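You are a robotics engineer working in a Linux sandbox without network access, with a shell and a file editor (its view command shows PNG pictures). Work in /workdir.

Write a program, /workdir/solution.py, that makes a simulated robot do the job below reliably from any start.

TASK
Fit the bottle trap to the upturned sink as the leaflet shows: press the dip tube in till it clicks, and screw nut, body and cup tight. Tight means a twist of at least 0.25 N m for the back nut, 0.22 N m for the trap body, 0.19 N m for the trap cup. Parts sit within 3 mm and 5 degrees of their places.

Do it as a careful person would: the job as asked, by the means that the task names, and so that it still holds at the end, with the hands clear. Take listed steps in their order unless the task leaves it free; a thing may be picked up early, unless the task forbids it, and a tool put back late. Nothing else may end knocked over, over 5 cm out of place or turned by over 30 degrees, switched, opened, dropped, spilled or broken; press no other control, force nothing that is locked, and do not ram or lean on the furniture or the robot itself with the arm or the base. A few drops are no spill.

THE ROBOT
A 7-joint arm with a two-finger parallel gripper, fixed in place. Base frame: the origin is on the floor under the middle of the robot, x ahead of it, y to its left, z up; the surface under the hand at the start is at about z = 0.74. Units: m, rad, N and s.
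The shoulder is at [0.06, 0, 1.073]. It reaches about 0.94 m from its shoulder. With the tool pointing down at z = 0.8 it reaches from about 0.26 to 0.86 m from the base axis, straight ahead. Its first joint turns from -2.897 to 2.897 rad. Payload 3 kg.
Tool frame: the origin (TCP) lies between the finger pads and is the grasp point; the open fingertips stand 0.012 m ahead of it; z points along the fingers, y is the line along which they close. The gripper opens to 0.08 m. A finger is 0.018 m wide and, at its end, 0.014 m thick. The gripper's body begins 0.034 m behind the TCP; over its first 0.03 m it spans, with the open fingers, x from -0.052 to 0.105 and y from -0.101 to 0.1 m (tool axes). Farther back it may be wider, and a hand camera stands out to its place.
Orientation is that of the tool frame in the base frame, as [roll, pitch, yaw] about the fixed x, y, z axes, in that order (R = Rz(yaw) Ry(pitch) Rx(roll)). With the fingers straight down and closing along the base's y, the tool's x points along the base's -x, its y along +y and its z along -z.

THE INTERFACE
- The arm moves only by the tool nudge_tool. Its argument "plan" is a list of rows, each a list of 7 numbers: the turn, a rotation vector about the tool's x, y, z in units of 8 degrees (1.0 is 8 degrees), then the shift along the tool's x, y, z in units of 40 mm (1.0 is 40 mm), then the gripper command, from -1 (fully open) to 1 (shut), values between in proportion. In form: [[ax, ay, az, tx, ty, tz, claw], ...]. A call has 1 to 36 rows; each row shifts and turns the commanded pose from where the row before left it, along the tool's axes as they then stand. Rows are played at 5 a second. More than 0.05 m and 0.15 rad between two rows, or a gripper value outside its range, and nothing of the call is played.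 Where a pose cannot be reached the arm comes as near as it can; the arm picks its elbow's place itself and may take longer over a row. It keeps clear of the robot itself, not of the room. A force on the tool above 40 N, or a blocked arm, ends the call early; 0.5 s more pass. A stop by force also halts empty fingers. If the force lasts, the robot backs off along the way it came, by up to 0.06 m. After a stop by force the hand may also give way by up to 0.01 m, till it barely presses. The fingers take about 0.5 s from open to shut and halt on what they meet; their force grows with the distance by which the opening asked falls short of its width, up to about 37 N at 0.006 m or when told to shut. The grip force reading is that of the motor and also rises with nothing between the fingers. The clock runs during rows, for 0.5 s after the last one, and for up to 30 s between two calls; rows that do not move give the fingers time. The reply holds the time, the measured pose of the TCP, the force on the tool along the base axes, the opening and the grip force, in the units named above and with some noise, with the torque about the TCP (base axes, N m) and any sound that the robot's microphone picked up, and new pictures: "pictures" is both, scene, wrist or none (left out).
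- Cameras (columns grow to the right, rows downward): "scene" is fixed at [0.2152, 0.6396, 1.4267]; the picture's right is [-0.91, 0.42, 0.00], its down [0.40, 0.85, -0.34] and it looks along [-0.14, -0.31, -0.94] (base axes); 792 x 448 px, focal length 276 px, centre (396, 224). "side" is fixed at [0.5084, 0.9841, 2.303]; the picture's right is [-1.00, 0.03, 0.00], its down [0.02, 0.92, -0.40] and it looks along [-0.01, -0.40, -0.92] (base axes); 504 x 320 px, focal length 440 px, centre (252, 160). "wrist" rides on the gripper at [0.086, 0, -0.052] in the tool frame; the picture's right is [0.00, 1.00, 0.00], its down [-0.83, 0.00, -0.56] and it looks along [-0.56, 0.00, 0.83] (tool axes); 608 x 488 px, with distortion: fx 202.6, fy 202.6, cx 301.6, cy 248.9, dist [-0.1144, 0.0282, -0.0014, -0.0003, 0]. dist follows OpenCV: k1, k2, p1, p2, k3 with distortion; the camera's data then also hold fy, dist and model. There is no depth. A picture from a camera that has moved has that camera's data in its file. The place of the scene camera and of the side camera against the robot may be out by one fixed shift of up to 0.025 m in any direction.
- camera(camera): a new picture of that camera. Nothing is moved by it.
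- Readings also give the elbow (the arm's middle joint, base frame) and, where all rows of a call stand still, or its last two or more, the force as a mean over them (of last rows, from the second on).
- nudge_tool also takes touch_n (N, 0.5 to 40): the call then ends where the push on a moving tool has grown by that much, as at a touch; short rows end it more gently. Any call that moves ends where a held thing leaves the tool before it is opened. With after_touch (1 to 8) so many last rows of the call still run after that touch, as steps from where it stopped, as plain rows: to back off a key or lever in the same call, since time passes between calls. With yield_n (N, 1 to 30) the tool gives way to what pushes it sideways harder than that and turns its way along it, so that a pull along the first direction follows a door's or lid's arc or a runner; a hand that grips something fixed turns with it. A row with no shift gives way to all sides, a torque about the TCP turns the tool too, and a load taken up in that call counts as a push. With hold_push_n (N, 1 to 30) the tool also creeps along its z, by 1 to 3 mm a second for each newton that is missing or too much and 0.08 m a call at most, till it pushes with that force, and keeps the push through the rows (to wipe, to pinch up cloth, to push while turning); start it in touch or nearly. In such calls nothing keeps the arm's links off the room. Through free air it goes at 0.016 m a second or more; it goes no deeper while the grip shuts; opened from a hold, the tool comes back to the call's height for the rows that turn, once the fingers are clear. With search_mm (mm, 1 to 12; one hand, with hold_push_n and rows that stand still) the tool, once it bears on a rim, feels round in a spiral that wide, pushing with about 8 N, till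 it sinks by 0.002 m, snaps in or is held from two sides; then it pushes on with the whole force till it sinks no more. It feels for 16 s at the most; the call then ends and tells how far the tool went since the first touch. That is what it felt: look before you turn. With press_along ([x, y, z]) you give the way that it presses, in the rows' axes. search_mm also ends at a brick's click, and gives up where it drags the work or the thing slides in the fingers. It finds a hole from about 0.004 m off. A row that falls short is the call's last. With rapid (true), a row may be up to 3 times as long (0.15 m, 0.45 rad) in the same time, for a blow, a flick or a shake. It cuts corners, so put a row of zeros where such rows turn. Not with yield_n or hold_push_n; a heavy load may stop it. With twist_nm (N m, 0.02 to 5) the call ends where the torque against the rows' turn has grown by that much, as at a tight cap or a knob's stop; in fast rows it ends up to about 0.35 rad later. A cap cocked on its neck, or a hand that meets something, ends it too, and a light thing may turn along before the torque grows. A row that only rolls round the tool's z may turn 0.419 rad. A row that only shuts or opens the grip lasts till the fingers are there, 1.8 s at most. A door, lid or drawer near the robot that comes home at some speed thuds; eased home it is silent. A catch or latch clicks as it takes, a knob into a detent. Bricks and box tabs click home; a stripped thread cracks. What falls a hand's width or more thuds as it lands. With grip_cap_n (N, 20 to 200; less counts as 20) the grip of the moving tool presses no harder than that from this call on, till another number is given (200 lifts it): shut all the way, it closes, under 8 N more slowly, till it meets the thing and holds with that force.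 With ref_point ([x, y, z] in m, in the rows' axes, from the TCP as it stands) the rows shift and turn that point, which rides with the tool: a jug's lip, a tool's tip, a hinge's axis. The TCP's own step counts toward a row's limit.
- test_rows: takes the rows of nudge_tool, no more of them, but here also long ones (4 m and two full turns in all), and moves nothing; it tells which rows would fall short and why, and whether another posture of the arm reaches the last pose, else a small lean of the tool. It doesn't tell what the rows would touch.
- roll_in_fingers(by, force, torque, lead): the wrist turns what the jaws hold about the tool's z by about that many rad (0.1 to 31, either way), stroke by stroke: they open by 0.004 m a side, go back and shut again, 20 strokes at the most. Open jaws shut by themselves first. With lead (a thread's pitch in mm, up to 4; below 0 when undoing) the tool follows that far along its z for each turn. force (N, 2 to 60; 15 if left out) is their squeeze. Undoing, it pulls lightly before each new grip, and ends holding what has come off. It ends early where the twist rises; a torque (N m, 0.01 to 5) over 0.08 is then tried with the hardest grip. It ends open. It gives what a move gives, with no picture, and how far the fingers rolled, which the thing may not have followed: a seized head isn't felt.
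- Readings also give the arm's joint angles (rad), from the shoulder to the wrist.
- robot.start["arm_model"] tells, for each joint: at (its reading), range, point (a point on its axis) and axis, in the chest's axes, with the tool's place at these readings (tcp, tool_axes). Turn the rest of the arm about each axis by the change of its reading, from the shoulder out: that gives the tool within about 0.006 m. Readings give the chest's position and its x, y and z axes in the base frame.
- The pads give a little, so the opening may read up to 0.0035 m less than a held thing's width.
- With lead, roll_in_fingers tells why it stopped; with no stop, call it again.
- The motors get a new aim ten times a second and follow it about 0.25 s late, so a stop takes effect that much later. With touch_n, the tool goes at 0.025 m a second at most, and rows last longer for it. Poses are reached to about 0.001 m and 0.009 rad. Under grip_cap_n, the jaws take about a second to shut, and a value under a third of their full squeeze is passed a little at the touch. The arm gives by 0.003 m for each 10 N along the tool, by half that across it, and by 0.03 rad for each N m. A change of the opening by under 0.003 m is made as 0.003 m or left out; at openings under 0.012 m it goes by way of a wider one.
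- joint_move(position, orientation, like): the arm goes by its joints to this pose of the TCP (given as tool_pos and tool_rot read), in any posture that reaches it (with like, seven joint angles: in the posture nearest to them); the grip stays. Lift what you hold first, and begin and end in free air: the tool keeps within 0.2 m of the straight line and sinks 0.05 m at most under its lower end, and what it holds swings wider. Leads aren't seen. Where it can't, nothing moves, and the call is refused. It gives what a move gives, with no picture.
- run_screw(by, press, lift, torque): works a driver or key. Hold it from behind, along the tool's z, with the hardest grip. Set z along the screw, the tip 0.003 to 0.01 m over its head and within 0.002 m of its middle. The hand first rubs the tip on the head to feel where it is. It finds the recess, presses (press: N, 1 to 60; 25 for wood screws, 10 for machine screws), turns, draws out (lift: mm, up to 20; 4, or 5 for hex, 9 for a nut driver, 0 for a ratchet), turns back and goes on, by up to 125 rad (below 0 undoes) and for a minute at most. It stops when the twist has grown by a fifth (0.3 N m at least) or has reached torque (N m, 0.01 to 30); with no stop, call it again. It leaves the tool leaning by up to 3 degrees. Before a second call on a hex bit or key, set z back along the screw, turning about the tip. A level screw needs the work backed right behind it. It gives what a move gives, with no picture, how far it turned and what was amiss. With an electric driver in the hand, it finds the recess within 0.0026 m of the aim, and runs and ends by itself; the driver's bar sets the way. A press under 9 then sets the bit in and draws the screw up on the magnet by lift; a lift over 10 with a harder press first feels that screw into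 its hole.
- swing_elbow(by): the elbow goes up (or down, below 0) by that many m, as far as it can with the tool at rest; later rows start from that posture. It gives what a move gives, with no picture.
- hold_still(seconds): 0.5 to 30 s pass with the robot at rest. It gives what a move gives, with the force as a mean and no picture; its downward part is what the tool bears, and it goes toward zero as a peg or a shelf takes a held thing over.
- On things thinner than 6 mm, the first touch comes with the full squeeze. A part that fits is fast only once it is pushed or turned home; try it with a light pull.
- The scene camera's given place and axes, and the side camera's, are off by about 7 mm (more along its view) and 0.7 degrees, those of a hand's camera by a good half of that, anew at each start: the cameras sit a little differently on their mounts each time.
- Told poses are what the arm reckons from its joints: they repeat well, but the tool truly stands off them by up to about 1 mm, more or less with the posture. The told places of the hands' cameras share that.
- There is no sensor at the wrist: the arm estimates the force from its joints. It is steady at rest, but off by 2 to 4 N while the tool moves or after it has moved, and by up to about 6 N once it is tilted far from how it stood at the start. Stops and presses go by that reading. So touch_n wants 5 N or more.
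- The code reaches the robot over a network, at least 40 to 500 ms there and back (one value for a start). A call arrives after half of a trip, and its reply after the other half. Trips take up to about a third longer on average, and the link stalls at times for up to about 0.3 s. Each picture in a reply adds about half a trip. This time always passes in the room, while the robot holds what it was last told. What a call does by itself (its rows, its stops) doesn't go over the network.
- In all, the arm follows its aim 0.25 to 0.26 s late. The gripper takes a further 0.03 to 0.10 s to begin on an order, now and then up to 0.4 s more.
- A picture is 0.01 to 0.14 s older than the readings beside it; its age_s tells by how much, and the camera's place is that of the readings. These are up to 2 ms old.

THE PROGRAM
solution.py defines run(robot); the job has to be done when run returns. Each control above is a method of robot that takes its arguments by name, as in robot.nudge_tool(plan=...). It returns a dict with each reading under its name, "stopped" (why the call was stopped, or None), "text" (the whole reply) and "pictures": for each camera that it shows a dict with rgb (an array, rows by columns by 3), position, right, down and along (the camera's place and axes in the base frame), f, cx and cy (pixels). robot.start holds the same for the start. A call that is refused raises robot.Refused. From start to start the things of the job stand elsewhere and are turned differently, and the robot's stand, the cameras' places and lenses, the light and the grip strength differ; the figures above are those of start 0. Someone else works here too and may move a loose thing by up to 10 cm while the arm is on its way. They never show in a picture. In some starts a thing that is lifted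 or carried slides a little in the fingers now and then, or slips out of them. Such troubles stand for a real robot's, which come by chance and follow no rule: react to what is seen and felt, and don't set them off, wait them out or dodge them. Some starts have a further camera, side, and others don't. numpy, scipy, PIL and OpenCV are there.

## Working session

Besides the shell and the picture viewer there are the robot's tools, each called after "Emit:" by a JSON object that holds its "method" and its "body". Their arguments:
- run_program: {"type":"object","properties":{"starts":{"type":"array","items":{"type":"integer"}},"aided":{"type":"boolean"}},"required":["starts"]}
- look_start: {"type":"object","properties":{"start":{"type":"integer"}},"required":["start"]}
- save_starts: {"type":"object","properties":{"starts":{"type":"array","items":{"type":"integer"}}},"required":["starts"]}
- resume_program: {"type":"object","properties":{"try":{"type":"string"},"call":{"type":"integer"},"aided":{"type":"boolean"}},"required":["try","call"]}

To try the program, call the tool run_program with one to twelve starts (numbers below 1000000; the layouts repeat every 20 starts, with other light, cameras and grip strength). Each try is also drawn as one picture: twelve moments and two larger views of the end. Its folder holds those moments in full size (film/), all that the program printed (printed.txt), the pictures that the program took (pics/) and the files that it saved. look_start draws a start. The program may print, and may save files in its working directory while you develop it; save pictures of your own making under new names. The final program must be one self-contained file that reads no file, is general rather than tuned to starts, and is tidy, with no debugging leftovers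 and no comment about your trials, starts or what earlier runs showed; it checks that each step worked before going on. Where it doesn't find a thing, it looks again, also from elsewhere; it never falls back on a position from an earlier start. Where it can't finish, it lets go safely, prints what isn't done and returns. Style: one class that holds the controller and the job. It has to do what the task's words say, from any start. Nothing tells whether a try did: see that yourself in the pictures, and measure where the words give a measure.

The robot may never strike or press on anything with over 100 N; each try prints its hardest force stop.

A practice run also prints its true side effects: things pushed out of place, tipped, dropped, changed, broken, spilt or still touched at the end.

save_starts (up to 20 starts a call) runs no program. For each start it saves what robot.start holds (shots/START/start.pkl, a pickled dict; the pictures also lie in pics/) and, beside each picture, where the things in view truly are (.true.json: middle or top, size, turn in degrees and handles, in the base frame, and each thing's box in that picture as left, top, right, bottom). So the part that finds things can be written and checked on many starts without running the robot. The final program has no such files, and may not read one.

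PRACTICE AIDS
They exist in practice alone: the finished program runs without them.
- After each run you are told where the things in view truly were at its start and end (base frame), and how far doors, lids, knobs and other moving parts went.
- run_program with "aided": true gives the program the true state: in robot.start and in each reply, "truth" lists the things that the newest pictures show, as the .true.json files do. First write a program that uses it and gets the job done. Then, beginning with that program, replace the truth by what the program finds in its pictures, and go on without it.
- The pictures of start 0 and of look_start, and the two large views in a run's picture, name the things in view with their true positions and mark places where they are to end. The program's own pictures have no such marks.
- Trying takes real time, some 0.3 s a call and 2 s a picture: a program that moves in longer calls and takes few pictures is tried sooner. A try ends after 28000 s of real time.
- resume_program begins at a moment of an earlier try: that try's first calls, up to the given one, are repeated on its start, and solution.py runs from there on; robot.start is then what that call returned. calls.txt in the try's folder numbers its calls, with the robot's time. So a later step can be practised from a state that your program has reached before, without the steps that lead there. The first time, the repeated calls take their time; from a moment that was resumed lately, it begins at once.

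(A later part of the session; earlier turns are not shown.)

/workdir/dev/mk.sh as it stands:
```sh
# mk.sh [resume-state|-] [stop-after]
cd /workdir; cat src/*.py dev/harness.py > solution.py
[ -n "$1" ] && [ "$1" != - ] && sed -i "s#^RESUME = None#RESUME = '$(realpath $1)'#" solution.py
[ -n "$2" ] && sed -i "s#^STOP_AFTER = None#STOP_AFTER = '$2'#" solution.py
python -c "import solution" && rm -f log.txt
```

```bash
cd /workdir; cat src/60_looking.py; cat dev/harness.py
```

```text
    # ------------------------------------------------------------------ looking

    def picture(self):
        self.play([STILL], pictures='wrist')
        return self.develop(self.reading['pictures']['wrist'])

    @staticmethod
    def downward(facing, lean=0.0):
        """The tool pointing down with its camera looking along a bearing, leaning that way."""
        return turn(heading(facing - np.pi / 2) * lean) @ axes(-Z, -heading(facing))

    def look_from(self, target, choices):
        """A picture from the first (side, lean, distance, angle off the camera's axis) that the arm can take."""
        for side, lean, distance, off in choices:
            R = self.downward(bearing(target) + side, lean)
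            sight = R @ self.mount[:3, :3] @ [0, -np.sin(off), np.cos(off)]
            T = pose(target - sight * distance - R @ self.mount[:3, 3], R)
            if self.room(T, self.opening, load=self.load) > 0.02 and self.posture(T) is not None:
                self.travel(T)
                return [self.picture()]
        return []

    def look_at(self, target, distance, sides=(0.7, -0.7), lean=0.1):
        """Pictures of a place from several sides."""
        views = []
        for side in sides if self.joints[6] < 0 else sides[::-1]:
            views += self.look_from(target, [(side * share, lean + more, distance + back, 0.17)
                                             for back in (0, 0.04, 0.1, 0.18) for share in (1, 0.6, 0.3)
                                             for more in (0, 0.2, 0.4)])
        return views

    def survey(self):
        """Finds the sink, calibrates the wrist camera on it, and finds the boards, the leaflet and the parts."""
        facing = bearing(self.tool[:3, 3])
        for side in (0, -0.6, -1.2, 0.6, -1.8, 1.2):
            self.travel(pose(0.45 * heading(facing + side) + 1.2 * Z, self.downward(facing + side)))
            score, T = self.spot_sink(self.picture())
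            if score > 0.45:
                break
        else:
            raise RuntimeError('the sink is not to be seen')
        self.things['sink'] = T
        facing, reach = bearing(T[:3, 3]), np.linalg.norm(T[:2, 3])
        for side, further in ((0.55, 0.08), (-0.55, 0.08), (0, -0.03)):
            self.travel(pose((reach + further) * heading(facing + side) + 1.13 * Z, self.downward(facing + side)))
            self.overview.append(self.picture())
        self.things['sink'] = self.fit('sink', T, self.overview, SLIDING, spreads=(8, 6, 4, 3, 2))
        self.spot_furniture(self.overview)

        views = self.overview[-1:]
        for choice in ((0.3, 0.4, 0.12, -0.1), (1.5, 0.1, 0.2, 0.3), (2.9, -0.2, 0.25, 0.2), (0, 0, 0.13, 0.1),
                       (-1.5, 0.1, 0.12, 0), (-1.9, -0.3, 0.14, 0.5)):
            views += self.look_from(self.things['sink'][:3, 3] + 134 * MM * Z, [choice])
        self.things['sink'] = self.fit('sink', self.things['sink'], views, SLIDING,
                                       spreads=(8, 6, 4, 3, 2, 1.5, 1, 1), calibrate=True)
        self.spot_parts()

    def spot_parts(self):
        """Forgets where the loose parts were and looks over both boards for them."""
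        views = {board: self.look_at(self.things[board][:3, 3] + 0.03 * heading(bearing(self.axis())), 0.3, lean=0)
                 for board in BOARDS[::-1]}
        self.things = {name: T for name, T in self.things.items() if name not in PARTS or name in self.stacked}
        self.chamfers = [None, None]
        for board, names in (('peg board', ('body', 'cup', 'tube')), ('ring board', RINGS[::-1])):
            self.things[board] = self.fit(board, self.things[board], views[board], SWIVELLING, (), (6, 4, 3, 2, 1, 1))
            for name in names:
                if name not in self.stacked:
                    merit, T = self.seek(name, views[board], self.things[board][:3, 3], 0.24)
                    if merit > SURE[name]:
                        self.things[name] = T

    def centre(self, name):
        return place(self.things[name], self.shapes[name].centre)

    def note_pose(self, name, T, last):
        """Records a loose part's pose, at rest on its support; of the tube's two ends, the same stays its bottom."""
        shape, way = self.shapes[name], T[:3, 2]
        level = unit(way * Z if abs(way[2]) > 0.5 else way * (X + Y))
        leeway = 2 + 2 * (name == 'tube')
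        if level @ way > np.cos(1.3 * leeway * DEG) and (name != 'body' or way[2] > 0.5):
            R = axes(level, T[:3, 0])
            T = pose(place(T, shape.centre) - R @ shape.centre, R)
        sunk = -self.gap(place(T, shape.skin), set(BOARDS) & set(self.things), 5 * MM).min()
        T = shifted(T, Z * np.clip(sunk / MM, 1 - leeway, leeway - 1) * MM * (sunk > -leeway * MM))
        if name == 'tube':
            if last is not None and last[:3, 2] @ T[:3, 2] < 0:
                T = T @ TUBE_FLIP
            if last is None or np.linalg.norm(T[:3, 3] - last[:3, 3]) > 0.04:
                self.chamfers = [None, None]
        self.things[name] = T

    def look_closely(self, name, spot):
        """Looks for a loose part near a spot, and at its neighbours; returns its merit and pose."""
        views = self.look_at(spot, 0.2)
        merit, T = self.match(name, views, spot, 24 * MM)
        if merit < SURE[name]:
            return merit, T
        if np.linalg.norm(place(T, self.shapes[name].centre) - spot) > 0.03:
            views += self.look_at(place(T, self.shapes[name].centre), 0.2, (0.2,))
        T = self.fit(name, T, views, [3 * MM] * 3 + [0.1] * 3, self.others(name, *BOARDS), (1.5, 1, 1))
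        for other in set(PARTS) & set(self.others(name, *self.stacked)):
            if np.linalg.norm(self.centre(other) - spot) < 0.15:
                self.recheck(other, views)
        return self.merit(name, T, views), T

    def recheck(self, name, views):
        """Follows a neighbour that may have been shifted."""
        T = self.fit(name, self.things[name], views, [3 * MM] * 3 + [0.1] * 3, self.others(name, *BOARDS), (2, 1.5, 1))
        merit = self.merit(name, T, views)
        if merit < SURE[name]:
            old, spot = self.things[name], self.centre(name)
            del self.things[name]
            merit, T = self.seek(name, views, spot, 0.14)
            self.things[name] = old
        if merit > SURE[name]:
            self.note_pose(name, T, self.things[name])

    def sightings(self, name, regions, distance, sides):
        """Close looks at the places in some regions where a part seems to be."""
        for region in regions:
            views = self.look_at(region * (X + Y) + BOARD * Z, distance, sides, lean=0)
            for merit, T in self.candidates(name, views, region, 0.8 * distance)[:3]:
                if merit > 0.7 * SURE[name]:
                    yield self.look_closely(name, place(T, self.shapes[name].centre))

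    def locate(self, name):
        """Finds a loose part: where it last was, then around there, then all over the table from two heights.

        A clear sighting ends the search; a faint one counts only where a whole round brings no better.
        """
        regions = [self.things[board][:3, 3] for board in BOARDS][::1 if name in RINGS else -1] + [self.axis()]
        best, last = (0, None), self.things.get(name)
        if last is not None:
            regions.insert(0, self.centre(name))
            best = self.look_closely(name, regions[0])
            del self.things[name]
        for distance, sides in ((0.3, (0.7, -0.7)), (0.42, (1.5, 0, -1.5))):
            for sighting in self.sightings(name, regions, distance, sides) if best[0] < CLEAR[name] else ():
                best = max(best, sighting, key=lambda item: item[0])
                if best[0] > CLEAR[name]:
                    break
            if best[0] > SURE[name]:
                self.note_pose(name, best[1], last)
                return
        raise LookupError(f'the {name} is not to be found')

    def shift_sink(self, T):
        change = T[:3, 3] - self.things['sink'][:3, 3]
        for name in ['sink'] + self.stacked:
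            self.things[name] = shifted(self.things[name], change)

    def track_sink(self, views):
        """Follows the sink and what is on it; returns whether it is about where it was."""
        old, hiders = self.things['sink'], self.others('sink', 'leaflet', *BOARDS)
        T = self.fit('sink', old, views, SLIDING, hiders, (4, 3, 2, 1, 1))
        if self.score('sink', T, views, hiders, 0.2) < SURE['sink']:
            return False
        self.shift_sink(T)
        return True

    def locate_sink(self):
        """Finds the sink again from high up, after it has been moved."""
        for sides in ((0.6, -0.6), (1.4, 0, -1.4)):
            views = self.look_at(self.things['sink'][:3, 3] + 0.1 * Z, 0.38, sides, lean=0)
            self.shift_sink(self.sweep('sink', views, [self.things['sink']], level_grid(0.14, 4 * MM))[0])
            if self.track_sink(views):
                if 'body' in self.done:
                    spun = [self.things['body'] @ pose(R=turn(Z * yaw * DEG)) for yaw in range(0, 360, 8)]
                    self.things['body'] = self.sweep('body', views, spun, np.zeros((1, 3)))[0]
                return
        raise RuntimeError('the sink is not to be seen')

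    def apparent_shift(self, shape, T, other):
        """How far apart two poses of a shape in the tool frame look to the camera, its own spin aside."""
        skin = self.shapes[shape].skin[::7]
        points = place(T, skin)
        change = place(pose(other[:3, 3], axes(other[:3, 2], T[:3, 0])), skin) - points
        return np.linalg.norm(np.cross(change, unit(points - self.mount[:3, 3])), axis=1).max()

    def check_load(self, view, strict=True):
        """Measures how the held part sits between the fingers; if strict, it must be seen there as well as felt."""
        name = shape = self.held
        across, along = MM, 0.1 * MM
        if view.opening < self.opening + 2 * MM:
            raise RuntimeError(f'the {name} has left the hand')
        if name == 'gasket':
            shape, across, along = 'held gasket', 0.2 * MM, 1.5 * MM
            self.shapes[shape] = squashed(self.shapes[name], max(view.opening / self.span, 0.2))
        views = [SimpleNamespace(**{**vars(view), 'tool': np.eye(4)})]
        steady = self.fit(shape, self.load, views, (across, 0.1 * MM, along, 0.003, 0.001, 0.02))
        if np.linalg.norm((steady - self.load)[:3, 3]) > 1.5 * MM + 0.02 * self.shapes[shape].centre[2]:
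            steady = self.fit(shape, self.load, views, (0.2 * MM, 0.1 * MM, 0.6 * MM, 0.003, 0.001, 0.02))
        shifts, slid = level_grid(14 * MM, MM)[:, [0, 2, 1]], []
        for angles, leeway, doubt in (([0], 0.001, 0.04), (np.arange(-60, 61, 4), 0.1, 0.08)):
            guesses = self.sweep(shape, views, [pose(R=turn(Y * angle * DEG)) @ self.load for angle in angles], shifts)
            slid += [(doubt, self.fit(shape, T, views, (5 * MM, 0.2 * MM, 5 * MM, leeway / 5, leeway, 0.05)))
                     for T in [self.load] + guesses[:3]]
        pad = level_grid(12 * MM, 2 * MM)[:, [0, 2, 1]] * [0.75, 1, 1] + view.opening / 2 * Y
        choices = [(self.score(shape, steady, views, showing=0.4), steady)]
        for doubt, T in slid:
            score = self.score(shape, T, views, showing=0.4)
            if self.apparent_shift(shape, steady, T) < 1.6 * MM + 0.03 * self.shapes[shape].centre[2]:
                choices.append((score, steady))
            elif score - doubt > 0.45 and self.shapes[shape].distance(local(T, pad)).min() < 2.5 * MM:
                choices.append((score - doubt, T))
        score, self.load = max(choices, key=lambda item: item[0])
        self.things[name] = view.tool @ self.load
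        if strict and score * min(self.colour_share(name, self.load, views) / 0.3, 1) < 0.7 * SURE[name]:
            raise RuntimeError(f'the {name} is not seen in the hand')


# ---------------------------------------------------------------- development harness
import pickle, time, traceback, os, sys
np.set_printoptions(precision=1, suppress=True, linewidth=220)
RESUME = None
STOP_AFTER = None
NAMES={'sink':'upturned steel sink','seal':'rubber seal','washer':'plastic washer','nut':'back nut','gasket':'stepped gasket','body':'trap body','tube':'dip tube','cup':'trap cup','leaflet':'leaflet'}
LOG = open('log.txt', 'w', buffering=1)
class Done(BaseException): pass
class Spy(TrapFitter):
    ncall = 0; depth = 0; truth = {}; nimg = 0; last_views = (); npic = 0
    def log(self, *a): print(f'[{self.ncall} {self.reading["clock"]:.0f}s]', '  ' * self.depth, *a, file=LOG)
    def call(self, control, aim, **k):
        try:
            return super().call(control, aim, **k)
        except self.robot.Refused as e:
            self.log('REFUSED', control, e); raise
        finally:
            self.ncall += 1; r = self.reading
            if r.get('truth') and k.get('pictures'): self.truth = {t['name']: t for t in r['truth']}
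            opts = {a: b for a, b in k.items() if a not in ('plan', 'position', 'orientation', 'like')}
            extra = [l for l in r['text'].split('\n') if l.split(':')[0] not in ('clock','tool_pos','tool_rot','wrist_force','ft_torque','opening','grip_force','joint angles','elbow','chest position','chest axes','mean force','stops so far',"joints allow a turn about the tool's z of")]
            self.log('.', control[:5], len(k.get('plan', '')), opts or '', 'p', np.array(r['tool_pos']) * 1000, 'e', (self.tool - self.aim)[:3, 3] * 1000, 'F', np.array(r['wrist_force']), 'tz %.2f' % r['ft_torque'][2], 'op %.1f' % (r['opening'] * 1000), 'q', ' '.join('%.2f' % x for x in r['joint angles']), (lambda g: 'ARMROOM %.0f' % (g * 1000) if g < 0.012 else '')(self.arm_room(self.joints[None])), ' | '.join(extra)[:260] if not k.get('pictures') else (r['stopped'] or ''), r.get('heard') or '')
    def develop(self, picture):
        v = super().develop(picture); v.rgb = picture['rgb']; self.npic += 1; v.n = self.npic; self.last_views = (list(self.last_views) + [v])[-3:]
        pickle.dump(dict(call=self.ncall, pic={k: x for k, x in picture.items() if k != 'rgb'}, reading={k: x for k, x in self.reading.items() if k != 'pictures'},
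                         state={k: x for k, x in vars(self).items() if k in ('things', 'load', 'held', 'mount', 'told_mount', 'stacked', 'done')}), open(f'm{v.n:03d}.pkl', 'wb'))
        cv2.imwrite(f'v{v.n:03d}.jpg', v.rgb[::-1, ::-1, ::-1], [cv2.IMWRITE_JPEG_QUALITY, 85])
        return v
    def err(self, name):
        t = self.truth.get(NAMES[name])
        if name not in self.things: return 'unknown'
        s = f'{name} at {self.centre(name) * 1000} tilt {tilt_of(self.things[name]) / DEG:.1f}'
        return s + (f' err {(self.centre(name) - t["centre"]) * 1000} true tilt {t.get("tilt")}' if t else '')
    def draw(self, tag, name, views, shape=None):
        ims = []
        if name not in self.things: return
        for v in views:
            T = self.things[name]; c = np.round(self.project(v, self.centre(name))); half, scale = 110, 2
            im = cv2.getRectSubPix(v.rgb[:, :, ::-1].copy(), (2 * half + 1, 2 * half + 1), (float(c[0]), float(c[1])))
            im = (255 * (cv2.resize(im, None, fx=scale, fy=scale, interpolation=cv2.INTER_CUBIC) / 255.) ** 0.75).astype('uint8')
            for n, sh, col in ((name, shape or name, (0, 255, 0)), ('sink', 'sink', (255, 0, 255))):
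                p, t, o, _ = self.contour(v, sh, self.things[n], self.others(n, 'leaflet', *BOARDS))
                for q in (self.project(v, p) - c + half + 0.5) * scale - 0.5: cv2.circle(im, (int(q[0] * 16), int(q[1] * 16)), 12, col, -1, cv2.LINE_AA, 4)
            im = im[::-1, ::-1].copy(); cv2.putText(im, f'{self.ncall} {tag} {name} v{v.n}', (4, 16), 0, 0.55, (0, 255, 255), 1); ims.append(im)
        for im in ims:
            self.nimg += 1; cv2.imwrite(f'o{self.nimg:03d}_{tag}_{name}.jpg', im, [cv2.IMWRITE_JPEG_QUALITY, 90])
    def save(self, tag):
        keep = {k: v for k, v in vars(self).items() if k not in ('robot', 'troubles', 'shapes', 'reading', 'last_views') and not callable(v)}
        pickle.dump(keep, open(f's_{tag}_{self.ncall}.pkl', 'wb'))
def brief(x):
    if isinstance(x, np.ndarray): return str(x[:3, 3] * 1000) if x.shape == (4, 4) else str(x * 1000) if x.shape == (3,) else 'arr'
    if isinstance(x, SimpleNamespace): return f'plan(cost {x.cost:.1f} slant {np.arccos(np.clip(-x.grasp[2,2],-1,1))/DEG:.0f} h {x.grasp[2,3]*1000:.0f} op {x.opening*1000:.0f} skew {x.skew/DEG:.0f})' if hasattr(x, 'cost') else 'view'
    if isinstance(x, (list, tuple)): return '[' + ','.join(brief(y) for y in x[:4]) + ']'
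    return f'{x:.3f}' if isinstance(x, float) else str(x)
def spy(method, after=None, quiet=False):
    inner = getattr(TrapFitter, method)
    def outer(self, *a, **k):
        if method == 'install': self.save(a[0])
        if not quiet: self.log('>', method, *map(brief, a))
        self.depth += 1; t0 = time.time(); r = None
        try:
            r = inner(self, *a, **k); return r
        except Exception as e:
            r = 'RAISED ' + repr(e)
            if not isinstance(e, (RuntimeError, self.robot.Refused)) and type(e) is not LookupError: self.log(traceback.format_exc())
            raise
        finally:
            self.depth -= 1
            try: note = after(self, *a) if after else ''
            except Exception as e: note = repr(e)
            self.log('<', method, *(map(brief, a[:1]) if quiet else ()), '=', brief(r), note or '', '(%.0fs)' % (time.time() - t0))
            if method == 'install' and a[0] == STOP_AFTER: raise Done
    setattr(Spy, method, outer)
def a_survey(f):
    return '\n   '.join([''] + [f.err(n) for n in ('sink',) + PARTS] + [f'mount {(f.mount - f.told_mount)[:3, 3] * 1000}'])
def a_loose(f, name, *a): f.draw('loose', name, f.last_views[-2:]); return f.err(name)
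def a_stack(f, name): f.draw('stack', name, f.last_views[-2:]); return f.err(name) + ' ' + f.err('sink')
def a_load(f, view, *a):
    n = f.held; f.draw('load', n, [view], f'held {n}' if f'held {n}' in f.shapes else n)
    return f'{f.err(n)} load {f.load[:3, 3] * 1000} axis {f.load[:3, 2] * 100}'
for m in ('install', 'fetch', 'look_closely', 'locate_sink', 'pick', 'put_down', 'hover', 'set_on', 'comb', 'press', 'screw', 'regrip', 'tighten', 'let_go', 'measure_chamfer', 'resists_pull', 'inspect', 'stand_over', 'drag', 'seat_gasket', 'seat_tube', 'spot_parts'):
    if hasattr(TrapFitter, m): spy(m)
spy('survey', a_survey); spy('locate', a_loose); spy('seen_on_stack', a_stack); spy('check_load', a_load, True)
spy('track_stack', lambda f, v: f.err('sink') + ' axis %s' % (f.axis() * 1000), True)
for m in ('plan_grasp', 'lower', 'chamfer', 'match', 'plan_rest'): spy(m, None, True)
def restore(robot, path):
    f = Spy.__new__(Spy); vars(f).update(pickle.load(open(path, 'rb'))); f.robot, f.reading, f.shapes = robot, robot.start, build_shapes()
    f.depth = 0; f.aim = f.tool; f.troubles = (RuntimeError, ValueError, LookupError, robot.Refused); vars(f).setdefault('tried', []); vars(f).setdefault('fast', set()); vars(f).setdefault('knocks', 0)
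    return f
def run(robot):
    t0 = time.time()
    if RESUME:
        f = restore(robot, RESUME); f.survey = lambda: None; inner = f.install
        f.install = lambda name: None if name in f.done else inner(name)
    else:
        f = Spy(robot)
    try: f.run()
    except Done: pass
    print('calls', f.ncall, 'pics', f.npic, 'clock', f.reading['clock'], 'real %.0f' % (time.time() - t0))
```

```bash
cd /workdir; cat src/70_handling.py
```

```text
    # ------------------------------------------------------------------ picking and putting down

    @staticmethod
    def grasp(yaw, slant, height):
        """A tool pose in a part's frame: closing along `yaw`, slanted from the part's axis, at a height on it."""
        return pose(height * Z, turn(heading(yaw) * slant) @ axes(-Z, heading(yaw + np.pi / 2)))

    def grasps(self, name, T, kind):
        """Grasps of a kind on a part at pose T, as (cost, grasp, width, skew), the cheapest first.

        'fitting' and 'righting' grasps take the part by its top end, 'across' by its side, 'upturned' by its bottom.
        A skewed grasp turns the part about the vertical as the fingers close.
        """
        width, _, lows = GRIPS[name]
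        level = bearing(np.cross(Z, T[2, :3]))
        yaws = np.arange(6) * np.pi / 3 if name == 'nut' and kind != 'upturned' else level + np.arange(90) * 4 * DEG
        if kind in SIDE_SLANTS:
            spots = ACROSS.get(name, [(self.shapes[name].centre[2] / MM, width)])
            choices = [(0.25 * i + abs(angle - SIDE_SLANTS[kind][0]) / 40 + abs(skew) / 12, slant, height, across, skew)
                       for i, (height, across) in enumerate(spots) for angle in SIDE_SLANTS[kind]
                       for slant in (angle, -angle) for skew in (SKEWS if name == 'tube' else (0,))]
        else:
            slants = FITTING_SLANTS.get(name, RING_SLANTS) if kind == 'fitting' else RIGHTING_SLANTS
            choices = [(i + min(abs(abs(slant) - abs(slants[0])) / 12, 2.5), slant,
                        low + 12 * np.cos(slant * DEG) + 9 * abs(np.sin(slant * DEG)), width, 0)
                       for i, low in enumerate(lows) for slant in slants]
        found = []
        for cost, slant, height, width, skew in choices:
            backs = (0,) if abs(slant) < 32 else SETBACKS.get(name, (0, 1.5))
            for yaw in yaws:
                G = self.grasp(yaw, slant * DEG, height * MM) @ pose(SEAL_WALL * Y * (name == 'seal'))
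                rise = T[2, :3] @ G[:3, :3]
                if rise[2] < -np.cos(52 * DEG) and self.within_reach(self.swivelled(T, G, skew * DEG) @ G):
                    askew = 3 * abs(rise[1]) * (len(backs) > 1)
                    found += [(cost + 0.012 * back ** 2 + askew, G @ pose(-back * MM * Z), width * MM, skew * DEG)
                              for back in backs]
        return sorted(found, key=lambda item: item[0])

    @staticmethod
    def swivelled(T, G, angle):
        """A part's pose T, turned about the vertical through a grasp on it."""
        R, pivot = turn(Z * angle), place(T, G[2, 3] * Z)
        return pose(pivot - R @ pivot, R) @ T

    def crowding(self, name, T, width, opening):
        """A cost for how close the hand comes to things on its way into a grasp; infinite if it would touch."""
        cost = 0
        for back, gape in ((0, opening), (0, width), (12 * MM, opening), (24 * MM, opening), (APPROACH, opening)):
            points, need = hand_skin(round(gape, 4))
            names = self.others(self.held, name if gape == width else None)
            gaps = self.gap(place(T, points - back * Z), names, 0.012) - need
            if gaps.min() < -0.4 * MM:
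                return np.inf
            cost += (np.maximum(1 - gaps / (6 * MM), 0) ** 2).sum() / 12
        return cost

    def retrial(self, T):
        """A cost for a tool pose that is like ones tried before."""
        return sum(np.linalg.norm((T - old)[:3, 3]) < 15 * MM and np.trace(T[:3, :3].T @ old[:3, :3]) > 2.9
                   for old in self.tried) * 1.5

    def plan_grasp(self, name, kind):
        """The best grasp of a kind on a part where it is, or None."""
        T, best, least = self.things[name], None, np.inf
        for cost, G, width, skew in self.grasps(name, T, kind):
            if cost > least - 0.15:
                break
            turned = self.swivelled(T, G, skew)
            tool, span = turned @ G, width / np.cos(skew) + 18 * MM * abs(np.tan(skew))
            cost += self.retrial(tool) + (0 if kind == 'fitting' else self.rest_turn(name, G)[1] / (8 * MM))
            if cost > least - 0.15:
                continue
            crowding, opening = min((self.crowding(name, tool, width, opening), opening)
                                    for opening in np.minimum([span + 16 * MM, span + 9 * MM], 0.08))
            if cost + crowding > least - 0.15 or crowding == np.inf:
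                continue
            if skew and self.gap(place(turned, self.shapes[name].skin), self.others(name), 0).min() < -2.5 * MM:
                continue
            total = cost + crowding + self.effort(tool @ pose(-APPROACH * Z), tool)
            if total < least:
                best, least = SimpleNamespace(cost=total, grasp=G, width=width, opening=opening, skew=skew), total
        return best

    def pick(self, name, plan):
        """Takes a part by a planned grasp, lifts it clear and sees that it is in the hand."""
        G = plan.grasp
        self.tried.append(self.swivelled(self.things[name], G, plan.skew) @ G)
        self.span = plan.width
        self.grip(plan.opening)
        self.travel(self.tried[-1] @ pose(-APPROACH * Z), self.tried[-1])
        views, hiders = [self.picture()], self.others(name, *BOARDS)
        T = self.fit(name, self.things[name], views, (1.5 * MM, 1.5 * MM, 0.1 * MM, 0.002, 0.002, 0.005), hiders)
        if (self.merit(name, T, views, 0.15) < 0.8 * SURE[name]
                or np.linalg.norm((T - self.things[name])[:3, 3]) > 5 * MM):
            raise RuntimeError(f'the {name} is not where it was')
        self.things[name], T = T, self.swivelled(T, G, plan.skew)
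        goal = T @ G
        if self.move(goal @ pose(-4 * MM * Z), 3 * MM, touch_n=8) or self.move(goal, MM, touch_n=8):
            if local(self.tool, goal[:3, 3])[2] > 2 * MM:
                self.withdraw()
                raise RuntimeError(f'the fingers met something beside the {name}')
            self.withdraw(0.8 * MM)
        if name == 'gasket':
            self.squeeze()
        else:
            self.grip(GRIPS[name][1] * MM)
        least = (0.25 if name == 'gasket' else 1) * plan.width - 5 * MM
        if not least < self.reading['opening'] < plan.width + 3 * MM + 0.01 * abs(plan.skew):
            self.grip(plan.opening)
            self.withdraw()
            raise RuntimeError(f'the fingers missed the {name}')
        if name == 'gasket':
            spin = pose(R=turn(Z * (bearing(G[:3, 1]) - np.pi / 2)))
            T, G = T @ spin, spin.T @ G
        self.held, self.load = name, np.linalg.inv(G)
        self.load[[0, 2], 3] = (np.linalg.inv(self.tool) @ T)[[0, 2], 3]
        if not self.near_axis(name):
            self.rise(0.04, 8 * MM)
        elif self.rise(max(self.axis(HEIGHTS[name][0] + 20)[2] - T[2, 3], 0.02), MM, touch_n=6):
            self.release()
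            self.withdraw()
            self.fast.add(name)
            raise RuntimeError(f'the {name} is fast on the sink')
        self.check_load(self.picture())
        self.draw_in()

    def draw_in(self):
        """Brings the held part in from the edge of the reach, low over the table and as far as the way is free."""
        step, goal, postures = -0.02 * heading(bearing(self.aim[:3, 3])), self.aim, self.joints[None]
        while np.linalg.norm(goal[:2, 3]) > 0.68:
            postures = self.solve(shifted(goal, step), postures)
            if (not len(postures) or self.arm_room(postures) < 0.02
                    or self.room(shifted(goal, step), self.opening, load=self.load) < 0.015):
                break
            goal = shifted(goal, step)
        if goal is not self.aim:
            self.move(goal)

    def release(self):
        self.things[self.held] = self.tool @ self.load
        self.held = self.load = None
        self.grip(self.span + 11 * MM)

    def free_spots(self):
        """Places on the boards, the roomy and near ones first."""
        spots = np.concatenate([place(self.things[board], level_grid(75 * MM, 25 * MM) + (BOARD - TABLE) * Z)
                                for board in BOARDS])
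        room = np.minimum(self.gap(spots + 0.02 * Z, self.others(self.held, *BOARDS), floor=-1), 0.11)
        cost = (-room + 0.4 * np.maximum(np.abs(np.linalg.norm(spots[:, :2], axis=1) - 0.58) - 0.08, 0)
                + 0.08 * np.linalg.norm(spots - self.tool[:3, 3], axis=1))
        return spots[np.argsort(cost)]

    def rest_turn(self, name, G):
        """How a part in a grasp is turned to be put down, and how far over the board the hand must then let it go.

        It is stood up, or left to tip upright; where the hand would be in the way of that, it is laid on its side.
        """
        slant = np.arccos(np.clip(-G[2, 2], -1, 1)) / DEG
        if name != 'tube' and slant > 145:
            least, most = 180, 180
        elif name in RINGS:
            least, most = max(slant - 60, 0), 98 if slant > 95 else 46
        else:
            least = 90 if name == 'tube' or slant > 72 else 0
            most = least + 20 * (name == 'cup')
        side = unit(np.cross(Z, X if name == 'body' else G[:3, 1]))
        side *= np.copysign(1, -side @ G[:3, 2])
        options = []
        for tilt in np.arange(least, most + 1, 4) * DEG:
            R = axes(np.cos(tilt) * Z + np.sin(tilt) * side, np.cos(tilt) * side - np.sin(tilt) * Z).T
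            lowest = (place(G, PALM) @ R[2]).min() - (self.shapes[name].skin[::3] @ R[2]).min()
            options.append((R, max(4 * MM - lowest, 0)))
        return min(options, key=lambda item: item[1])

    def plan_rest(self):
        """The tool pose that sets the held part on a free spot, and how far over it the hand must let go."""
        name, unload, best, least = self.held, np.linalg.inv(self.load), None, np.inf
        R, drop = self.rest_turn(name, unload)
        long, hand = name in ('body', 'tube') and abs(R[2, 2]) < 0.1, R @ unload[:3, :3]
        ahead = X if long else hand[:, 2] if abs(hand[2, 2]) < 0.95 else -hand[:, 0]
        for (rank, spot), yaw in product(enumerate(self.free_spots()[:70]), np.arange(-5, 7) * np.pi / 6):
            cost = 0.1 * rank + (0.8 if long else 0.1) * abs(yaw)
            if cost > least - 0.3:
                continue
            T = shifted(self.resting(name, turn(Z * (bearing(spot) + yaw - bearing(ahead))) @ R, spot), drop * Z)
            if self.gap(place(T, self.shapes[name].skin[::3]) + 6 * MM * Z, self.others(name), 0.01).min() < 5 * MM:
                continue
            tool = T @ unload
            cost += self.retrial(tool) + self.crowding(name, shifted(tool, 4 * MM * Z), self.span, self.span + 0.014)
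            if cost < least - 0.3:
                cost += self.effort(shifted(tool, 0.03 * Z), tool, tool @ pose(-APPROACH * Z))
                best, least = (tool, cost) if cost < least else (best, least)
        if best is None:
            raise RuntimeError(f'there is no room to put the {name} down')
        return best, drop

    def put_down(self):
        """Sets the held part on a free spot and draws the hand back."""
        goal, drop = self.plan_rest()
        part = goal @ self.load
        self.tried.append(goal)
        self.travel(shifted(goal, 0.03 * Z), goal, goal @ pose(-APPROACH * Z))
        self.check_load(self.picture(), strict=False)
        goal = part @ np.linalg.inv(self.load)
        self.move(shifted(goal, 0.025 * Z))
        if not self.move(shifted(goal, 5 * MM * Z), 3 * MM, touch_n=7) and not drop:
            self.rise(-9 * MM, MM, touch_n=6)
        self.rise(MM)
        self.tried.pop()
        name = self.held
        self.release()
        if drop:
            self.things[name] = self.resting(name, self.things[name][:3, :3], self.centre(name))
        self.withdraw()

    def plan_drag(self, name):
        """Where the shut fingertips are let down on a part, and the stroke that draws it toward more room."""
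        centre, skin = self.centre(name), place(self.things[name], self.shapes[name].skin[::3])
        bottom, strokes = skin[:, 2].min(), []
        in_the_way = self.others(name) if bottom < BOARD - 3 * MM else self.others(name, *BOARDS)
        for way in map(heading, np.arange(16) * np.pi / 8):
            stroke = way * (70 if name in RINGS else 30) * MM
            swept = np.array([skin + stroke * k / 3 for k in (1, 2, 3)])
            gaps = np.minimum(self.gap(swept, in_the_way, 0.06, -1), 0.06)
            if gaps.min() > -2 * MM:
                strokes.append((0.1 * abs(np.linalg.norm((centre + stroke)[:2]) - 0.58) - gaps[-1].mean(), stroke))
        for _, stroke in sorted(strokes, key=lambda item: item[0]):
            options = []
            for facing, lean in product(bearing(stroke) + np.arange(12) * np.pi / 6, (0, 0.2, -0.25, -0.5)):
                tips = centre * (X + Y) - 6 * MM * unit(stroke) + Z * (bottom + (1.5 + 9 * abs(np.sin(lean))) * MM)
                low = pose(tips, self.downward(facing, lean)) @ pose(-12 * MM * Z)
                crowding = sum(self.crowding(name, shifted(low, stroke * k / 2), 0, 0) for k in range(3)) / 3
                if crowding < np.inf:
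                    options.append((crowding + self.effort(low) + self.retrial(low) + 4 * abs(lean), low))
            cost, low = min(options, key=lambda item: item[0], default=(np.inf, None))
            if cost < np.inf:
                return low, stroke
        raise RuntimeError(f'the {name} cannot be reached where it lies')

    def drag(self, name):
        """Draws a part that no grasp reaches into the open, with the fingertips in its bore or on its back."""
        low, stroke = self.plan_drag(name)
        self.tried.append(low)
        self.grip(0)
        self.travel(shifted(low, Z * (2 * (self.centre(name)[2] - low[2, 3]) + 40 * MM)), low)
        on_top = self.move(low, MM, touch_n=5)
        self.move(shifted(self.aim, stroke), 2 * MM, **{'hold_push_n': 4} if on_top else {'touch_n': 12})
        self.things[name] = shifted(self.things[name], 0.7 * (self.tool - low)[:3, 3] * (X + Y))
        self.rise(0.06, 8 * MM)

    def bare_spots(self):
        """Places where the overview shows nothing but wood, the near ones first."""
        cells, tint, seen = self.chart(self.overview, self.things['sink'][:3, 3], 0.66, TABLE)
        wood = ndimage.binary_closing(seen & (tint[..., 1] - tint[..., 2] > 0.2), iterations=2)
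        room = ndimage.distance_transform_edt(wood)[::8, ::8] * 3 * MM
        cells = cells[::8, ::8]
        cost = (0.15 * np.linalg.norm(cells - self.tool[:3, 3], axis=-1) - np.minimum(room, 0.07)
                + 0.3 * np.maximum(np.linalg.norm(cells[..., :2], axis=-1) - 0.7, 0))
        return cells[room > 0.035][np.argsort(cost[room > 0.035])]

    def chamfer(self, view):
        """Near 1 if the held tube's bottom end shows chamfered against the wood, near 0 if it shows square."""
        hand = SimpleNamespace(**{**vars(view), 'tool': np.linalg.inv(self.load)})
        corner = np.round(self.project(hand, 3 * MM * Z)).astype(int) - 48
        patch = cv2.getRectSubPix(view.warmth, (97, 97), tuple(corner + 48.0)).ravel()
        v, u = np.mgrid[-48:49, -48:49].reshape(2, -1) / 48

        def silhouette(cut, blur, change):
            rings = np.array([(r + change[2]) * heading(k * 5 * DEG) + z * Z
                              for r, z in ((12.6 - cut, 0), (12.6, 2), (12.6, 50)) for k in range(72)])
            fine = (self.project(hand, rings * MM) + change[:2] - corner + 0.5) * 8 - 0.5
            hull = cv2.convexHull(np.round(fine * 16).astype(np.int32))
            mask = cv2.fillConvexPoly(np.zeros((776, 776), np.uint8), hull, 255, shift=4) / 255.0
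            return cv2.GaussianBlur(cv2.resize(mask, (97, 97), interpolation=cv2.INTER_AREA), (0, 0), blur).ravel()

        def misfit(cut, blur):
            change = np.zeros(3)
            for _ in range(5):
                shape = silhouette(cut, blur, change)
                slopes = [silhouette(cut, blur, change + step) - silhouette(cut, blur, change - step)
                          for step in np.eye(3) / 2]
                rows = np.column_stack([shape, *slopes, np.ones_like(u), u, v, shape * u, shape * v])[rim]
                weights = np.linalg.lstsq(rows, patch[rim], rcond=None)[0]
                change += np.clip(weights[1:4] / weights[0], -1.5, 1.5)
            return patch[rim] - rows @ weights

        rim = np.abs(silhouette(0.5, 4, np.zeros(3)) - 0.5) < 0.44
        square, chamfered = min(([misfit(0, blur), misfit(1, blur)] for blur in (0.7, 1.0, 1.4, 2.0, 2.8)), key=np.var)
        return square @ (square - chamfered) / np.sum((square - chamfered) ** 2)

    def measure_chamfer(self):
        """Holds the tube's bottom end over bare wood and measures its chamfer."""
        end, eye = self.load[:3, 3], self.mount[:3, 3]
        level = axes(eye - end, self.load[:3, 2]).T
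        for spot in self.bare_spots()[:60:3]:
            for yaw in (0, 0.8, -0.8, 1.6, -1.6):
                R = turn(Z * (bearing(spot) + np.pi + yaw)) @ level
                T = pose(spot + 0.11 * Z - R @ end, R)
                if self.room(T, self.opening, load=self.load) > 0.025 and self.posture(T) is not None:
                    self.travel(T)
                    view = self.picture()
                    self.check_load(view)
                    return self.chamfer(view)
        raise RuntimeError('there is no bare wood to see the tube against')

    def flip_tube(self):
        """Takes the tube's other end for its bottom."""
        self.things['tube'] = self.things['tube'] @ TUBE_FLIP
        self.chamfers.reverse()
        if self.held:
            self.load = self.load @ TUBE_FLIP

    def tube_is_right(self):
        """Whether the held tube's free end is the chamfered one; in doubt, the two ends are compared."""
        if self.chamfers[0] is None:
            self.chamfers[0] = self.measure_chamfer()
        return self.chamfers[0] > (0.85 if self.chamfers[1] is None else self.chamfers[1])

    def fetch(self, name):
        """Ends with a part in the hand as it is to be fitted, standing it up or turning it round on the way."""
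        for _ in range(5):
            if not (self.near_axis(name) and self.seen_on_stack(name)):
                self.locate(name)
            plan = self.plan_grasp(name, 'fitting')
            if name == 'tube' and self.chamfers == [None, None]:
                self.flip_tube()
                other = self.plan_grasp(name, 'fitting')
                if other and (not plan or other.cost < plan.cost):
                    plan = other
                else:
                    self.flip_tube()
            if plan:
                self.pick(name, plan)
                if name != 'tube' or self.tube_is_right():
                    return
                self.flip_tube()
            else:
                kinds = ('across',) if name == 'tube' else ('righting', 'across', 'upturned')
                plan = next(filter(None, (self.plan_grasp(name, kind) for kind in kinds)), None)
                if not plan:
                    self.drag(name)
                    continue
                self.pick(name, plan)
            self.put_down()
        raise RuntimeError(f'the {name} does not come to lie well')
```

```bash
cd /workdir; cat src/80_job.py src/90_run.py
```

```text
    # ------------------------------------------------------------------ the job

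    def axis(self, height=0.0):
        """The point of the stack's axis at a height (mm) over the table."""
        return self.things['sink'][:3, 3] * [1, 1, 0] + (TABLE + height * MM) * Z

    def near_axis(self, name):
        return name in self.things and np.linalg.norm((self.centre(name) - self.axis())[:2]) < 0.04

    def track_stack(self, views):
        """Follows the sink, by the body on it where it is out of view; returns whether it was about where expected."""
        found = self.held != 'tube' and self.track_sink(views)
        if not found and 'body' in self.done:
            old, hiders = self.things['body'], self.others('body', 'leaflet', *BOARDS)
            T = self.fit('body', old, views, SWIVELLING, hiders, (3, 2, 1.5, 1, 1))
            found = self.score('body', T, views, hiders, 0.1) > SURE['body']
            if found and np.linalg.norm((T - old)[:3, 3]) > 3 * MM:
                self.shift_sink(shifted(self.things['sink'], (T - old)[:3, 3]))
        if not found:
            self.locate_sink()
        return found

    def seen_on_stack(self, name):
        """Looks for a part on the stack and records its pose; returns whether it is there."""
        rim, _, home = HEIGHTS[name]
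        target = home + min(2 * self.shapes[name].centre[2] / MM, 70)
        views = self.look_at(self.axis(target), 0.17, lean=0.2)
        if not self.track_stack(views):
            views = self.look_at(self.axis(target), 0.17, lean=0.2)
        yaws = {'nut': np.arange(4) * 15, 'body': np.arange(24) * 15}.get(name, [0])
        leans = {'seal': (12, 30, 48), 'washer': (12, 30, 48), 'nut': (15,), 'gasket': (12, 25)}.get(name, ())
        leans = [(X, 0)] + [(heading(k * np.pi / 6), lean * DEG) for lean in leans for k in range(12)]
        guesses = [pose(self.axis(height) + 21 * MM * (1 - np.cos(lean)) * np.cross(hinge, Z),
                        turn(hinge * lean) @ turn(Z * yaw * DEG))
                   for yaw in yaws for hinge, lean in leans for height in np.arange(home, min(rim, home + 50) + 6, 8)
                   if lean < 20 * DEG or height > rim - 16]
        shifts = np.concatenate([level_grid(4 * MM, 2 * MM) + lift * MM * Z for lift in np.arange(-4, 4, 1.5)])
        hiders = self.others(name, 'leaflet', *BOARDS)
        poses = [self.fit(name, T, views, [3 * MM] * 3 + [0.1] * 3, hiders, (2, 1.5, 1, 1))
                 for T in self.sweep(name, views, guesses, shifts, hiders)[:5]]
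        poses += [self.fit(name, pose(T[:3, 3], axes(Z, T[:3, 0])), views, (MM, MM, 2 * MM, 0.001, 0.001, 0.05), hiders,
                           (1.5, 1, 1)) for T in poses[:2]]
        merit, T = max(((self.merit(name, T, views, 0.15) + 0.03 * (tilt_of(T) < DEG), T) for T in poses),
                       key=lambda item: item[0])
        if merit > SURE[name]:
            self.things[name] = T
        return merit > SURE[name]

    def off_axis(self, name):
        """How far the middle of a part's own axis lies beside the stack's."""
        return (place(self.things[name], self.shapes[name].centre * Z) - self.axis()) * (X + Y)

    def inspect(self, name):
        """Whether a part is seen at home; one that is neither fast nor on its way there counts as loose again."""
        seen = self.seen_on_stack(name)
        bottom, tilt = (self.things[name][2, 3] - TABLE) / MM, tilt_of(self.things[name]) / DEG
        started = seen and all(np.less((np.linalg.norm(self.off_axis(name)) / MM, tilt, bottom), STARTED[name]))
        if name in self.stacked:
            self.stacked.remove(name)
        if started or name in self.fast:
            self.stacked.append(name)
        return started and tilt < 11 and bottom < HEIGHTS[name][2] + 3.5

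    def fitting_turn(self, name):
        """The turn about the axis at which the held part is best set on the stack."""
        options, unload = [], np.linalg.inv(self.load)
        for yaw in np.arange(18) * 20 * DEG:
            T = pose(self.axis(max(HEIGHTS[name][1], 112)), turn(Z * yaw)) @ unload
            room = self.room(T, self.span + 11 * MM)
            posture = self.posture(T) if room > -4 * MM else None
            if posture is not None:
                wanted = -2.4 if name in THREADED else 0
                options.append((self.strain(posture) + 0.2 * abs(posture[6] - wanted) - 50 * min(room, 0.01), yaw))
        if not options:
            raise RuntimeError(f'the {name} cannot be brought to the sink as it is held')
        return turn(Z * min(options)[1])

    def hover(self, name):
        """Brings the held part just over the stack, true to its axis; returns its turn about that axis."""
        height, R = HEIGHTS[name][0], None
        for attempt in range(6):
            if R is None:
                R = self.fitting_turn(name)
                self.travel(*(pose(self.axis(level), R) @ np.linalg.inv(self.load)
                              for level in (height + 30, max(HEIGHTS[name][1], 112))))
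            else:
                self.move(pose(self.axis(height + 9), R) @ np.linalg.inv(self.load), 8 * MM)
            view = self.picture()
            self.check_load(view)
            if not self.track_stack([view]):
                R = None
            elif np.linalg.norm(self.things[name][:3, 3] - self.axis(height + 9)) < 2 * MM + 0.5 * MM * attempt:
                return R
        raise RuntimeError(f'the {name} does not come to rest over the sink')

    def lower(self, height):
        """Lets the held part down till it touches or its bottom is at a height (mm); returns the height reached."""
        def level():
            return ((self.tool @ self.load)[2, 3] - TABLE) / MM

        self.rise((height - level()) * MM, MM, touch_n=6)
        return level()

    def set_on(self, name):
        """Sets the held part on the stack, feeling round for the way where it lands on a rim."""
        rim, entered, _ = HEIGHTS[name]
        through = rim - 8 if name == 'washer' else min(entered + 10, (rim + entered) / 2)
        R, unload, height = self.hover(name), np.linalg.inv(self.load), rim
        for aside in PROBES:
            self.move(pose(self.axis(height + (6 if name == 'seal' else 3)) + aside, R) @ unload, 3 * MM)
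            height = self.lower(entered - 0.5 * (name in LAID_ON) - 3 * (name in THREADED))
            if name in LAID_ON or height < through:
                break
            self.rise(3.5 * MM)
        else:
            if name == 'tube':
                self.chamfers[0] = min(self.chamfers[0], 1) - 0.6
            self.rise((rim + 15 - height) * MM, 5 * MM)
            raise RuntimeError(f'the {name} does not find its way')
        self.stacked.append(name)
        if name in THREADED and self.tool[2, 2] < -np.cos(2 * DEG):
            self.held = None
            return
        self.rise(0.7 * MM)
        self.release()
        self.withdraw()

    def stand_over(self, height, opening, facing):
        """Brings the tool upright over the stack, its fingertips at a height (mm), true to the axis."""
        self.grip(opening)
        for _ in range(3):
            self.travel(pose(self.axis(height + 12), self.downward(facing)))
            if self.track_stack([self.picture()]):
                break
        self.move(pose(self.axis(height + 12), self.downward(facing)))

    def square_to(self, way):
        """The bearing for the camera, away from the robot, at which the fingers close along a given way."""
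        outward = bearing(self.axis())
        return outward + (bearing(way) - outward) % np.pi - np.pi / 2

    def comb(self, name):
        """Strokes a ring that hangs on the tail down with the fingertips, first nudging its high side off the rim."""
        rim, high = HEIGHTS[name][0], -heading(bearing(self.things[name][:3, 2]))
        facing = self.square_to(high)
        if tilt_of(self.things[name]) > 20 * DEG:
            self.stand_over(rim + 24, 0, facing)
            for height, way, pace in ((rim + 36, -12, 10), (rim + 14, -12, 2), (rim + 14, 7, 1.5), (rim + 30, 7, 8)):
                self.move(pose(self.axis(height) + way * MM * high, self.downward(facing)), pace * MM, touch_n=7)
        self.stand_over(rim + 18, 47 * MM, facing)
        self.rise(self.axis(HEIGHTS[name][2] + 20)[2] - self.tool[2, 3], 1.5 * MM, touch_n=7)
        self.rise(self.axis(160)[2] - self.tool[2, 3], 8 * MM)
        return self.inspect(name)

    def press(self, name, opening):
        """Presses a part with the fingertips, harder and harder till it clicks; returns its bottom's height (mm)."""
        length = 2 * self.shapes[name].centre[2]
        self.stand_over((place(self.things[name], length * Z)[2] - TABLE) / MM + 10, opening, bearing(self.axis()))
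        self.rise(-20 * MM, MM, touch_n=6)
        self.sounds = ''
        for force in (12, 18, 23, 27, 30, 30):
            self.push(force)
            bottom = (self.tool[2, 3] - 12 * MM - length - TABLE) / MM
            if self.clicked() if name == 'tube' else force > 20 and bottom < HEIGHTS[name][2] + 1.5:
                break
        self.push(*range(force - 8, 4, -8), 2)
        self.rise(0.03, 8 * MM)
        return bottom

    def clicked(self):
        return 'snap' in self.sounds or 'click' in self.sounds

    def seat_gasket(self):
        """Nudges the gasket into the middle of the bore and presses it in; returns whether it is home."""
        rim, _, home = HEIGHTS['gasket']
        for _ in range(3):
            if np.linalg.norm(self.off_axis('gasket')) < 1.1 * MM and tilt_of(self.things['gasket']) < 6 * DEG:
                break
            self.stand_over(rim + 22, 64 * MM, self.square_to(self.off_axis('gasket')))
            self.rise(-20.5 * MM, MM, touch_n=6)
            self.grip(38 * MM)
            self.grip(56 * MM)
            self.rise(0.03, 8 * MM)
            self.inspect('gasket')
        return 'gasket' in self.stacked and abs(self.press('gasket', 24 * MM) - home) < 1.5 and self.inspect('gasket')

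    def resists_pull(self):
        """Tries the tube with a light pull."""
        self.grip(44 * MM)
        fast = not self.move(pose(self.axis(HEIGHTS['tube'][2] + 94), self.aim[:3, :3]), 1.5 * MM, touch_n=8)
        if fast:
            self.grip(0)
            fast = self.rise(8 * MM, 0.5 * MM, touch_n=6)
            self.grip(44 * MM)
        self.rise(0.03, 8 * MM)
        return fast

    def seat_tube(self):
        """Presses the tube in; returns whether it is fast. One that goes down but does not hold is the wrong way up."""
        home = HEIGHTS['tube'][2]
        if self.press('tube', 12 * MM) < home + 3.5 and (self.clicked() or self.resists_pull()):
            self.things['tube'] = pose(self.axis(home))
            return True
        self.fast.discard('tube')
        if self.inspect('tube'):
            self.stacked.remove('tube')
            self.chamfers = [-np.inf, 0]
        return False

    def regrip(self, name):
        """Takes a threaded part anew from above, with the wrist wound back."""
        width, _, (low,) = GRIPS[name]
        if self.load is None:
            top = (self.things[name][2, 3] - TABLE + 2 * self.shapes[name].centre[2]) / MM
            self.stand_over(max(top, 134) + 10, (width + 18) * MM, bearing(self.axis()) + 2.6)
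        else:
            self.things[name] = self.tool @ self.load
            self.grip((width + 18) * MM)
        T, angle = self.things[name], -2.6 - self.joints[6]
        if name == 'nut':
            angle += (bearing(T[:3, :3].T @ self.tool[:3, 1]) - angle + np.pi / 6) % (np.pi / 3) - np.pi / 6
        self.roll(angle, 0.4)
        bottom = max((T[2, 3] - TABLE) / MM, HEIGHTS[name][2])
        goal = pose(self.axis(bottom + low + 12), axes(-Z, self.aim[:3, 0]))
        if self.move(goal, 3 * MM, **{'touch_n': 8} if self.load is None else {}):
            raise RuntimeError(f'the fingers met the {name}')
        self.grip(0)
        if abs(self.reading['opening'] / MM - width) > 2.5:
            raise RuntimeError(f'the fingers do not sit well on the {name}')
        self.load = np.linalg.inv(self.tool) @ T

    def tighten(self, name):
        """Turns on in small steps, pressing the sink down; returns whether the twist is well over what is asked."""
        twists, tight = [0.2], False
        while not tight and len(twists) < 40 and (len(twists) < 8 or np.mean(twists[-6:]) > 0.13):
            if self.joints[6] > 1.9:
                self.push(2)
                self.regrip(name)
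            self.play([(Z * (0.015 if twists[-1] > 0.25 else 0.03), np.zeros(3))] + [STILL] * 3, hold_push_n=16)
            twists.append(self.reading['ft_torque'][2])
            tight = twists[-1] > 0.7 or min(twists[-2:]) > 0.52 or len(twists) > 12 and min(twists[-12:]) > 0.36
        self.push(2)
        return tight

    def screw(self, name):
        """Screws a part down stroke by stroke; returns whether it came tight."""
        tight, heights = False, []
        while not tight and len(heights) < 14:
            if heights or self.load is None or self.joints[6] > 0:
                self.regrip(name)
            if not heights:
                self.push(4, 8)
            stopped = self.roll(min(STROKE, 1.75 - self.joints[6]), 0.128, 2, hold_push_n=14, twist_nm=0.38)
            if not stopped:
                self.push(2)
            heights.append(((self.tool @ self.load)[2, 3] - TABLE) / MM)
            stuck = len(heights) > 3 and heights[-4] - heights[-1] < 1.2
            if heights[-1] < HEIGHTS[name][2] + 2.5 and (stopped or stuck):
                tight = self.tighten(name)
            elif stuck:
                break
            elif stopped:
                self.roll(-0.8, 0.128)
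        self.things[name], self.load = self.tool @ self.load, None
        self.grip((GRIPS[name][0] + 18) * MM)
        self.rise(0.04, 8 * MM)
        return tight

    def attempt(self, name):
        """Takes a part on from wherever it is; returns whether it is then fitted."""
        at_home = (name in self.stacked or self.near_axis(name)) and self.inspect(name)
        if name not in self.stacked:
            self.fetch(name)
            self.set_on(name)
            at_home = name in ('seal', 'washer', 'gasket') and self.inspect(name)
        if name not in self.stacked:
            return False
        if name in ('seal', 'washer'):
            return at_home or self.comb(name)
        if name not in THREADED:
            return self.seat_gasket() if name == 'gasket' else self.seat_tube()
        was_fast = name in self.fast
        if not self.screw(name):
            return False
        self.fast.add(name)
        return self.inspect(name) or was_fast

    def install(self, name):
        """Fits one part, trying again where something goes wrong; after a knock or a vain search all is found anew."""
        searches, lost = 0, False
        for _ in range(10):
            setbacks = searches + self.knocks
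            try:
                if lost:
                    self.locate_sink()
                    self.spot_parts()
                    lost = False
                if self.attempt(name):
                    return
            except self.troubles as trouble:
                print(f'{name}: {trouble}')
                searches += isinstance(trouble, LookupError)
                self.let_go()
            lost = lost or searches + self.knocks > setbacks
            if searches > 2 or self.knocks > 3:
                break
        raise RuntimeError(f'the {name} could not be fitted')

    def let_go(self):
        """Puts down what the hand holds, opens it and lifts it clear."""
        if self.held and self.reading['opening'] > self.opening + 2 * MM:
            try:
                self.put_down()
            except self.troubles as trouble:
                print(f'putting down: {trouble}')
        if self.held:
            T = self.tool @ self.load
            self.things[self.held] = self.resting(self.held, T[:3, :3], place(T, self.shapes[self.held].centre))
            self.chamfers = [None, None]
        self.held = self.load = None
        try:
            self.grip(max(self.reading['opening'], self.span) + 14 * MM)
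            self.rise(0.04, 8 * MM)
        except self.troubles as trouble:
            print(f'letting go: {trouble}')

    def run(self):
        try:
            self.survey()
            for name in PARTS:
                self.install(name)
                self.done.append(name)
                print(f'{name}: fitted')
            self.rise(0.06)
        except Exception as trouble:
            print(f'Stopped: {trouble}. Not done: {", ".join(name for name in PARTS if name not in self.done)}.')
            self.let_go()


def run(robot):
    TrapFitter(robot).run()
```

```bash
cd /workdir; tail -c 60 src/30_pictures.py | od -c | tail -4; python - <<'E'
import glob
for f in sorted(glob.glob('src/*.py')):
    s=open(f).read()
    if s.endswith('\n\n'):
        print('trailing',f); open(f,'w').write(s.rstrip('\n')+'\n')
E
cat src/*.py > /tmp/final.py; python -m pyflakes /tmp/final.py 2>/dev/null; python -m pycodestyle --max-line-length=120 /tmp/final.py 2>/dev/null | head; grep -n -B3 -A1 '# -------' /tmp/final.py | head -60; sh dev/mk.sh; cp -r src dev/src_w12a
```

```text
0000020   t   e   p   [   6   :   9   ]   ,       t   u   r   n   (   s
0000040   t   e   p   [   9   :   ]   )   )  \n                        
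0000060           r   e   t   u   r   n       T  \n  \n
0000074
trailing src/10_head.py
trailing src/30_pictures.py
350-    def joints(self):
351-        return np.array(self.reading['joint angles'])
352-
353:    # ------------------------------------------------------------------ pictures
354-
--
521-                self.mount = self.mount @ pose(step[6:9], turn(step[9:]))
522-        return T
523-
524:    # ------------------------------------------------------------------ finding things
525-
--
680-        self.things['leaflet'] = found.pop()
681-        self.things.update(zip(BOARDS, sorted(found, key=lambda T: -self.score('rails', T, views, ['sink']))))
682-
683:    # ------------------------------------------------------------------ arm and hand
684-
--
906-            self.swing(pose(p[0], R[0]), middle, halvings - 1)
907-            self.swing(goal, posture, halvings - 1)
908-
909:    # ------------------------------------------------------------------ looking
910-
--
1116-        if strict and score * min(self.colour_share(name, self.load, views) / 0.3, 1) < 0.7 * SURE[name]:
1117-            raise RuntimeError(f'the {name} is not seen in the hand')
1118-
1119:    # ------------------------------------------------------------------ picking and putting down
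1120-
--
1462-            self.put_down()
1463-        raise RuntimeError(f'the {name} does not come to lie well')
1464-
1465:    # ------------------------------------------------------------------ the job
1466-
```

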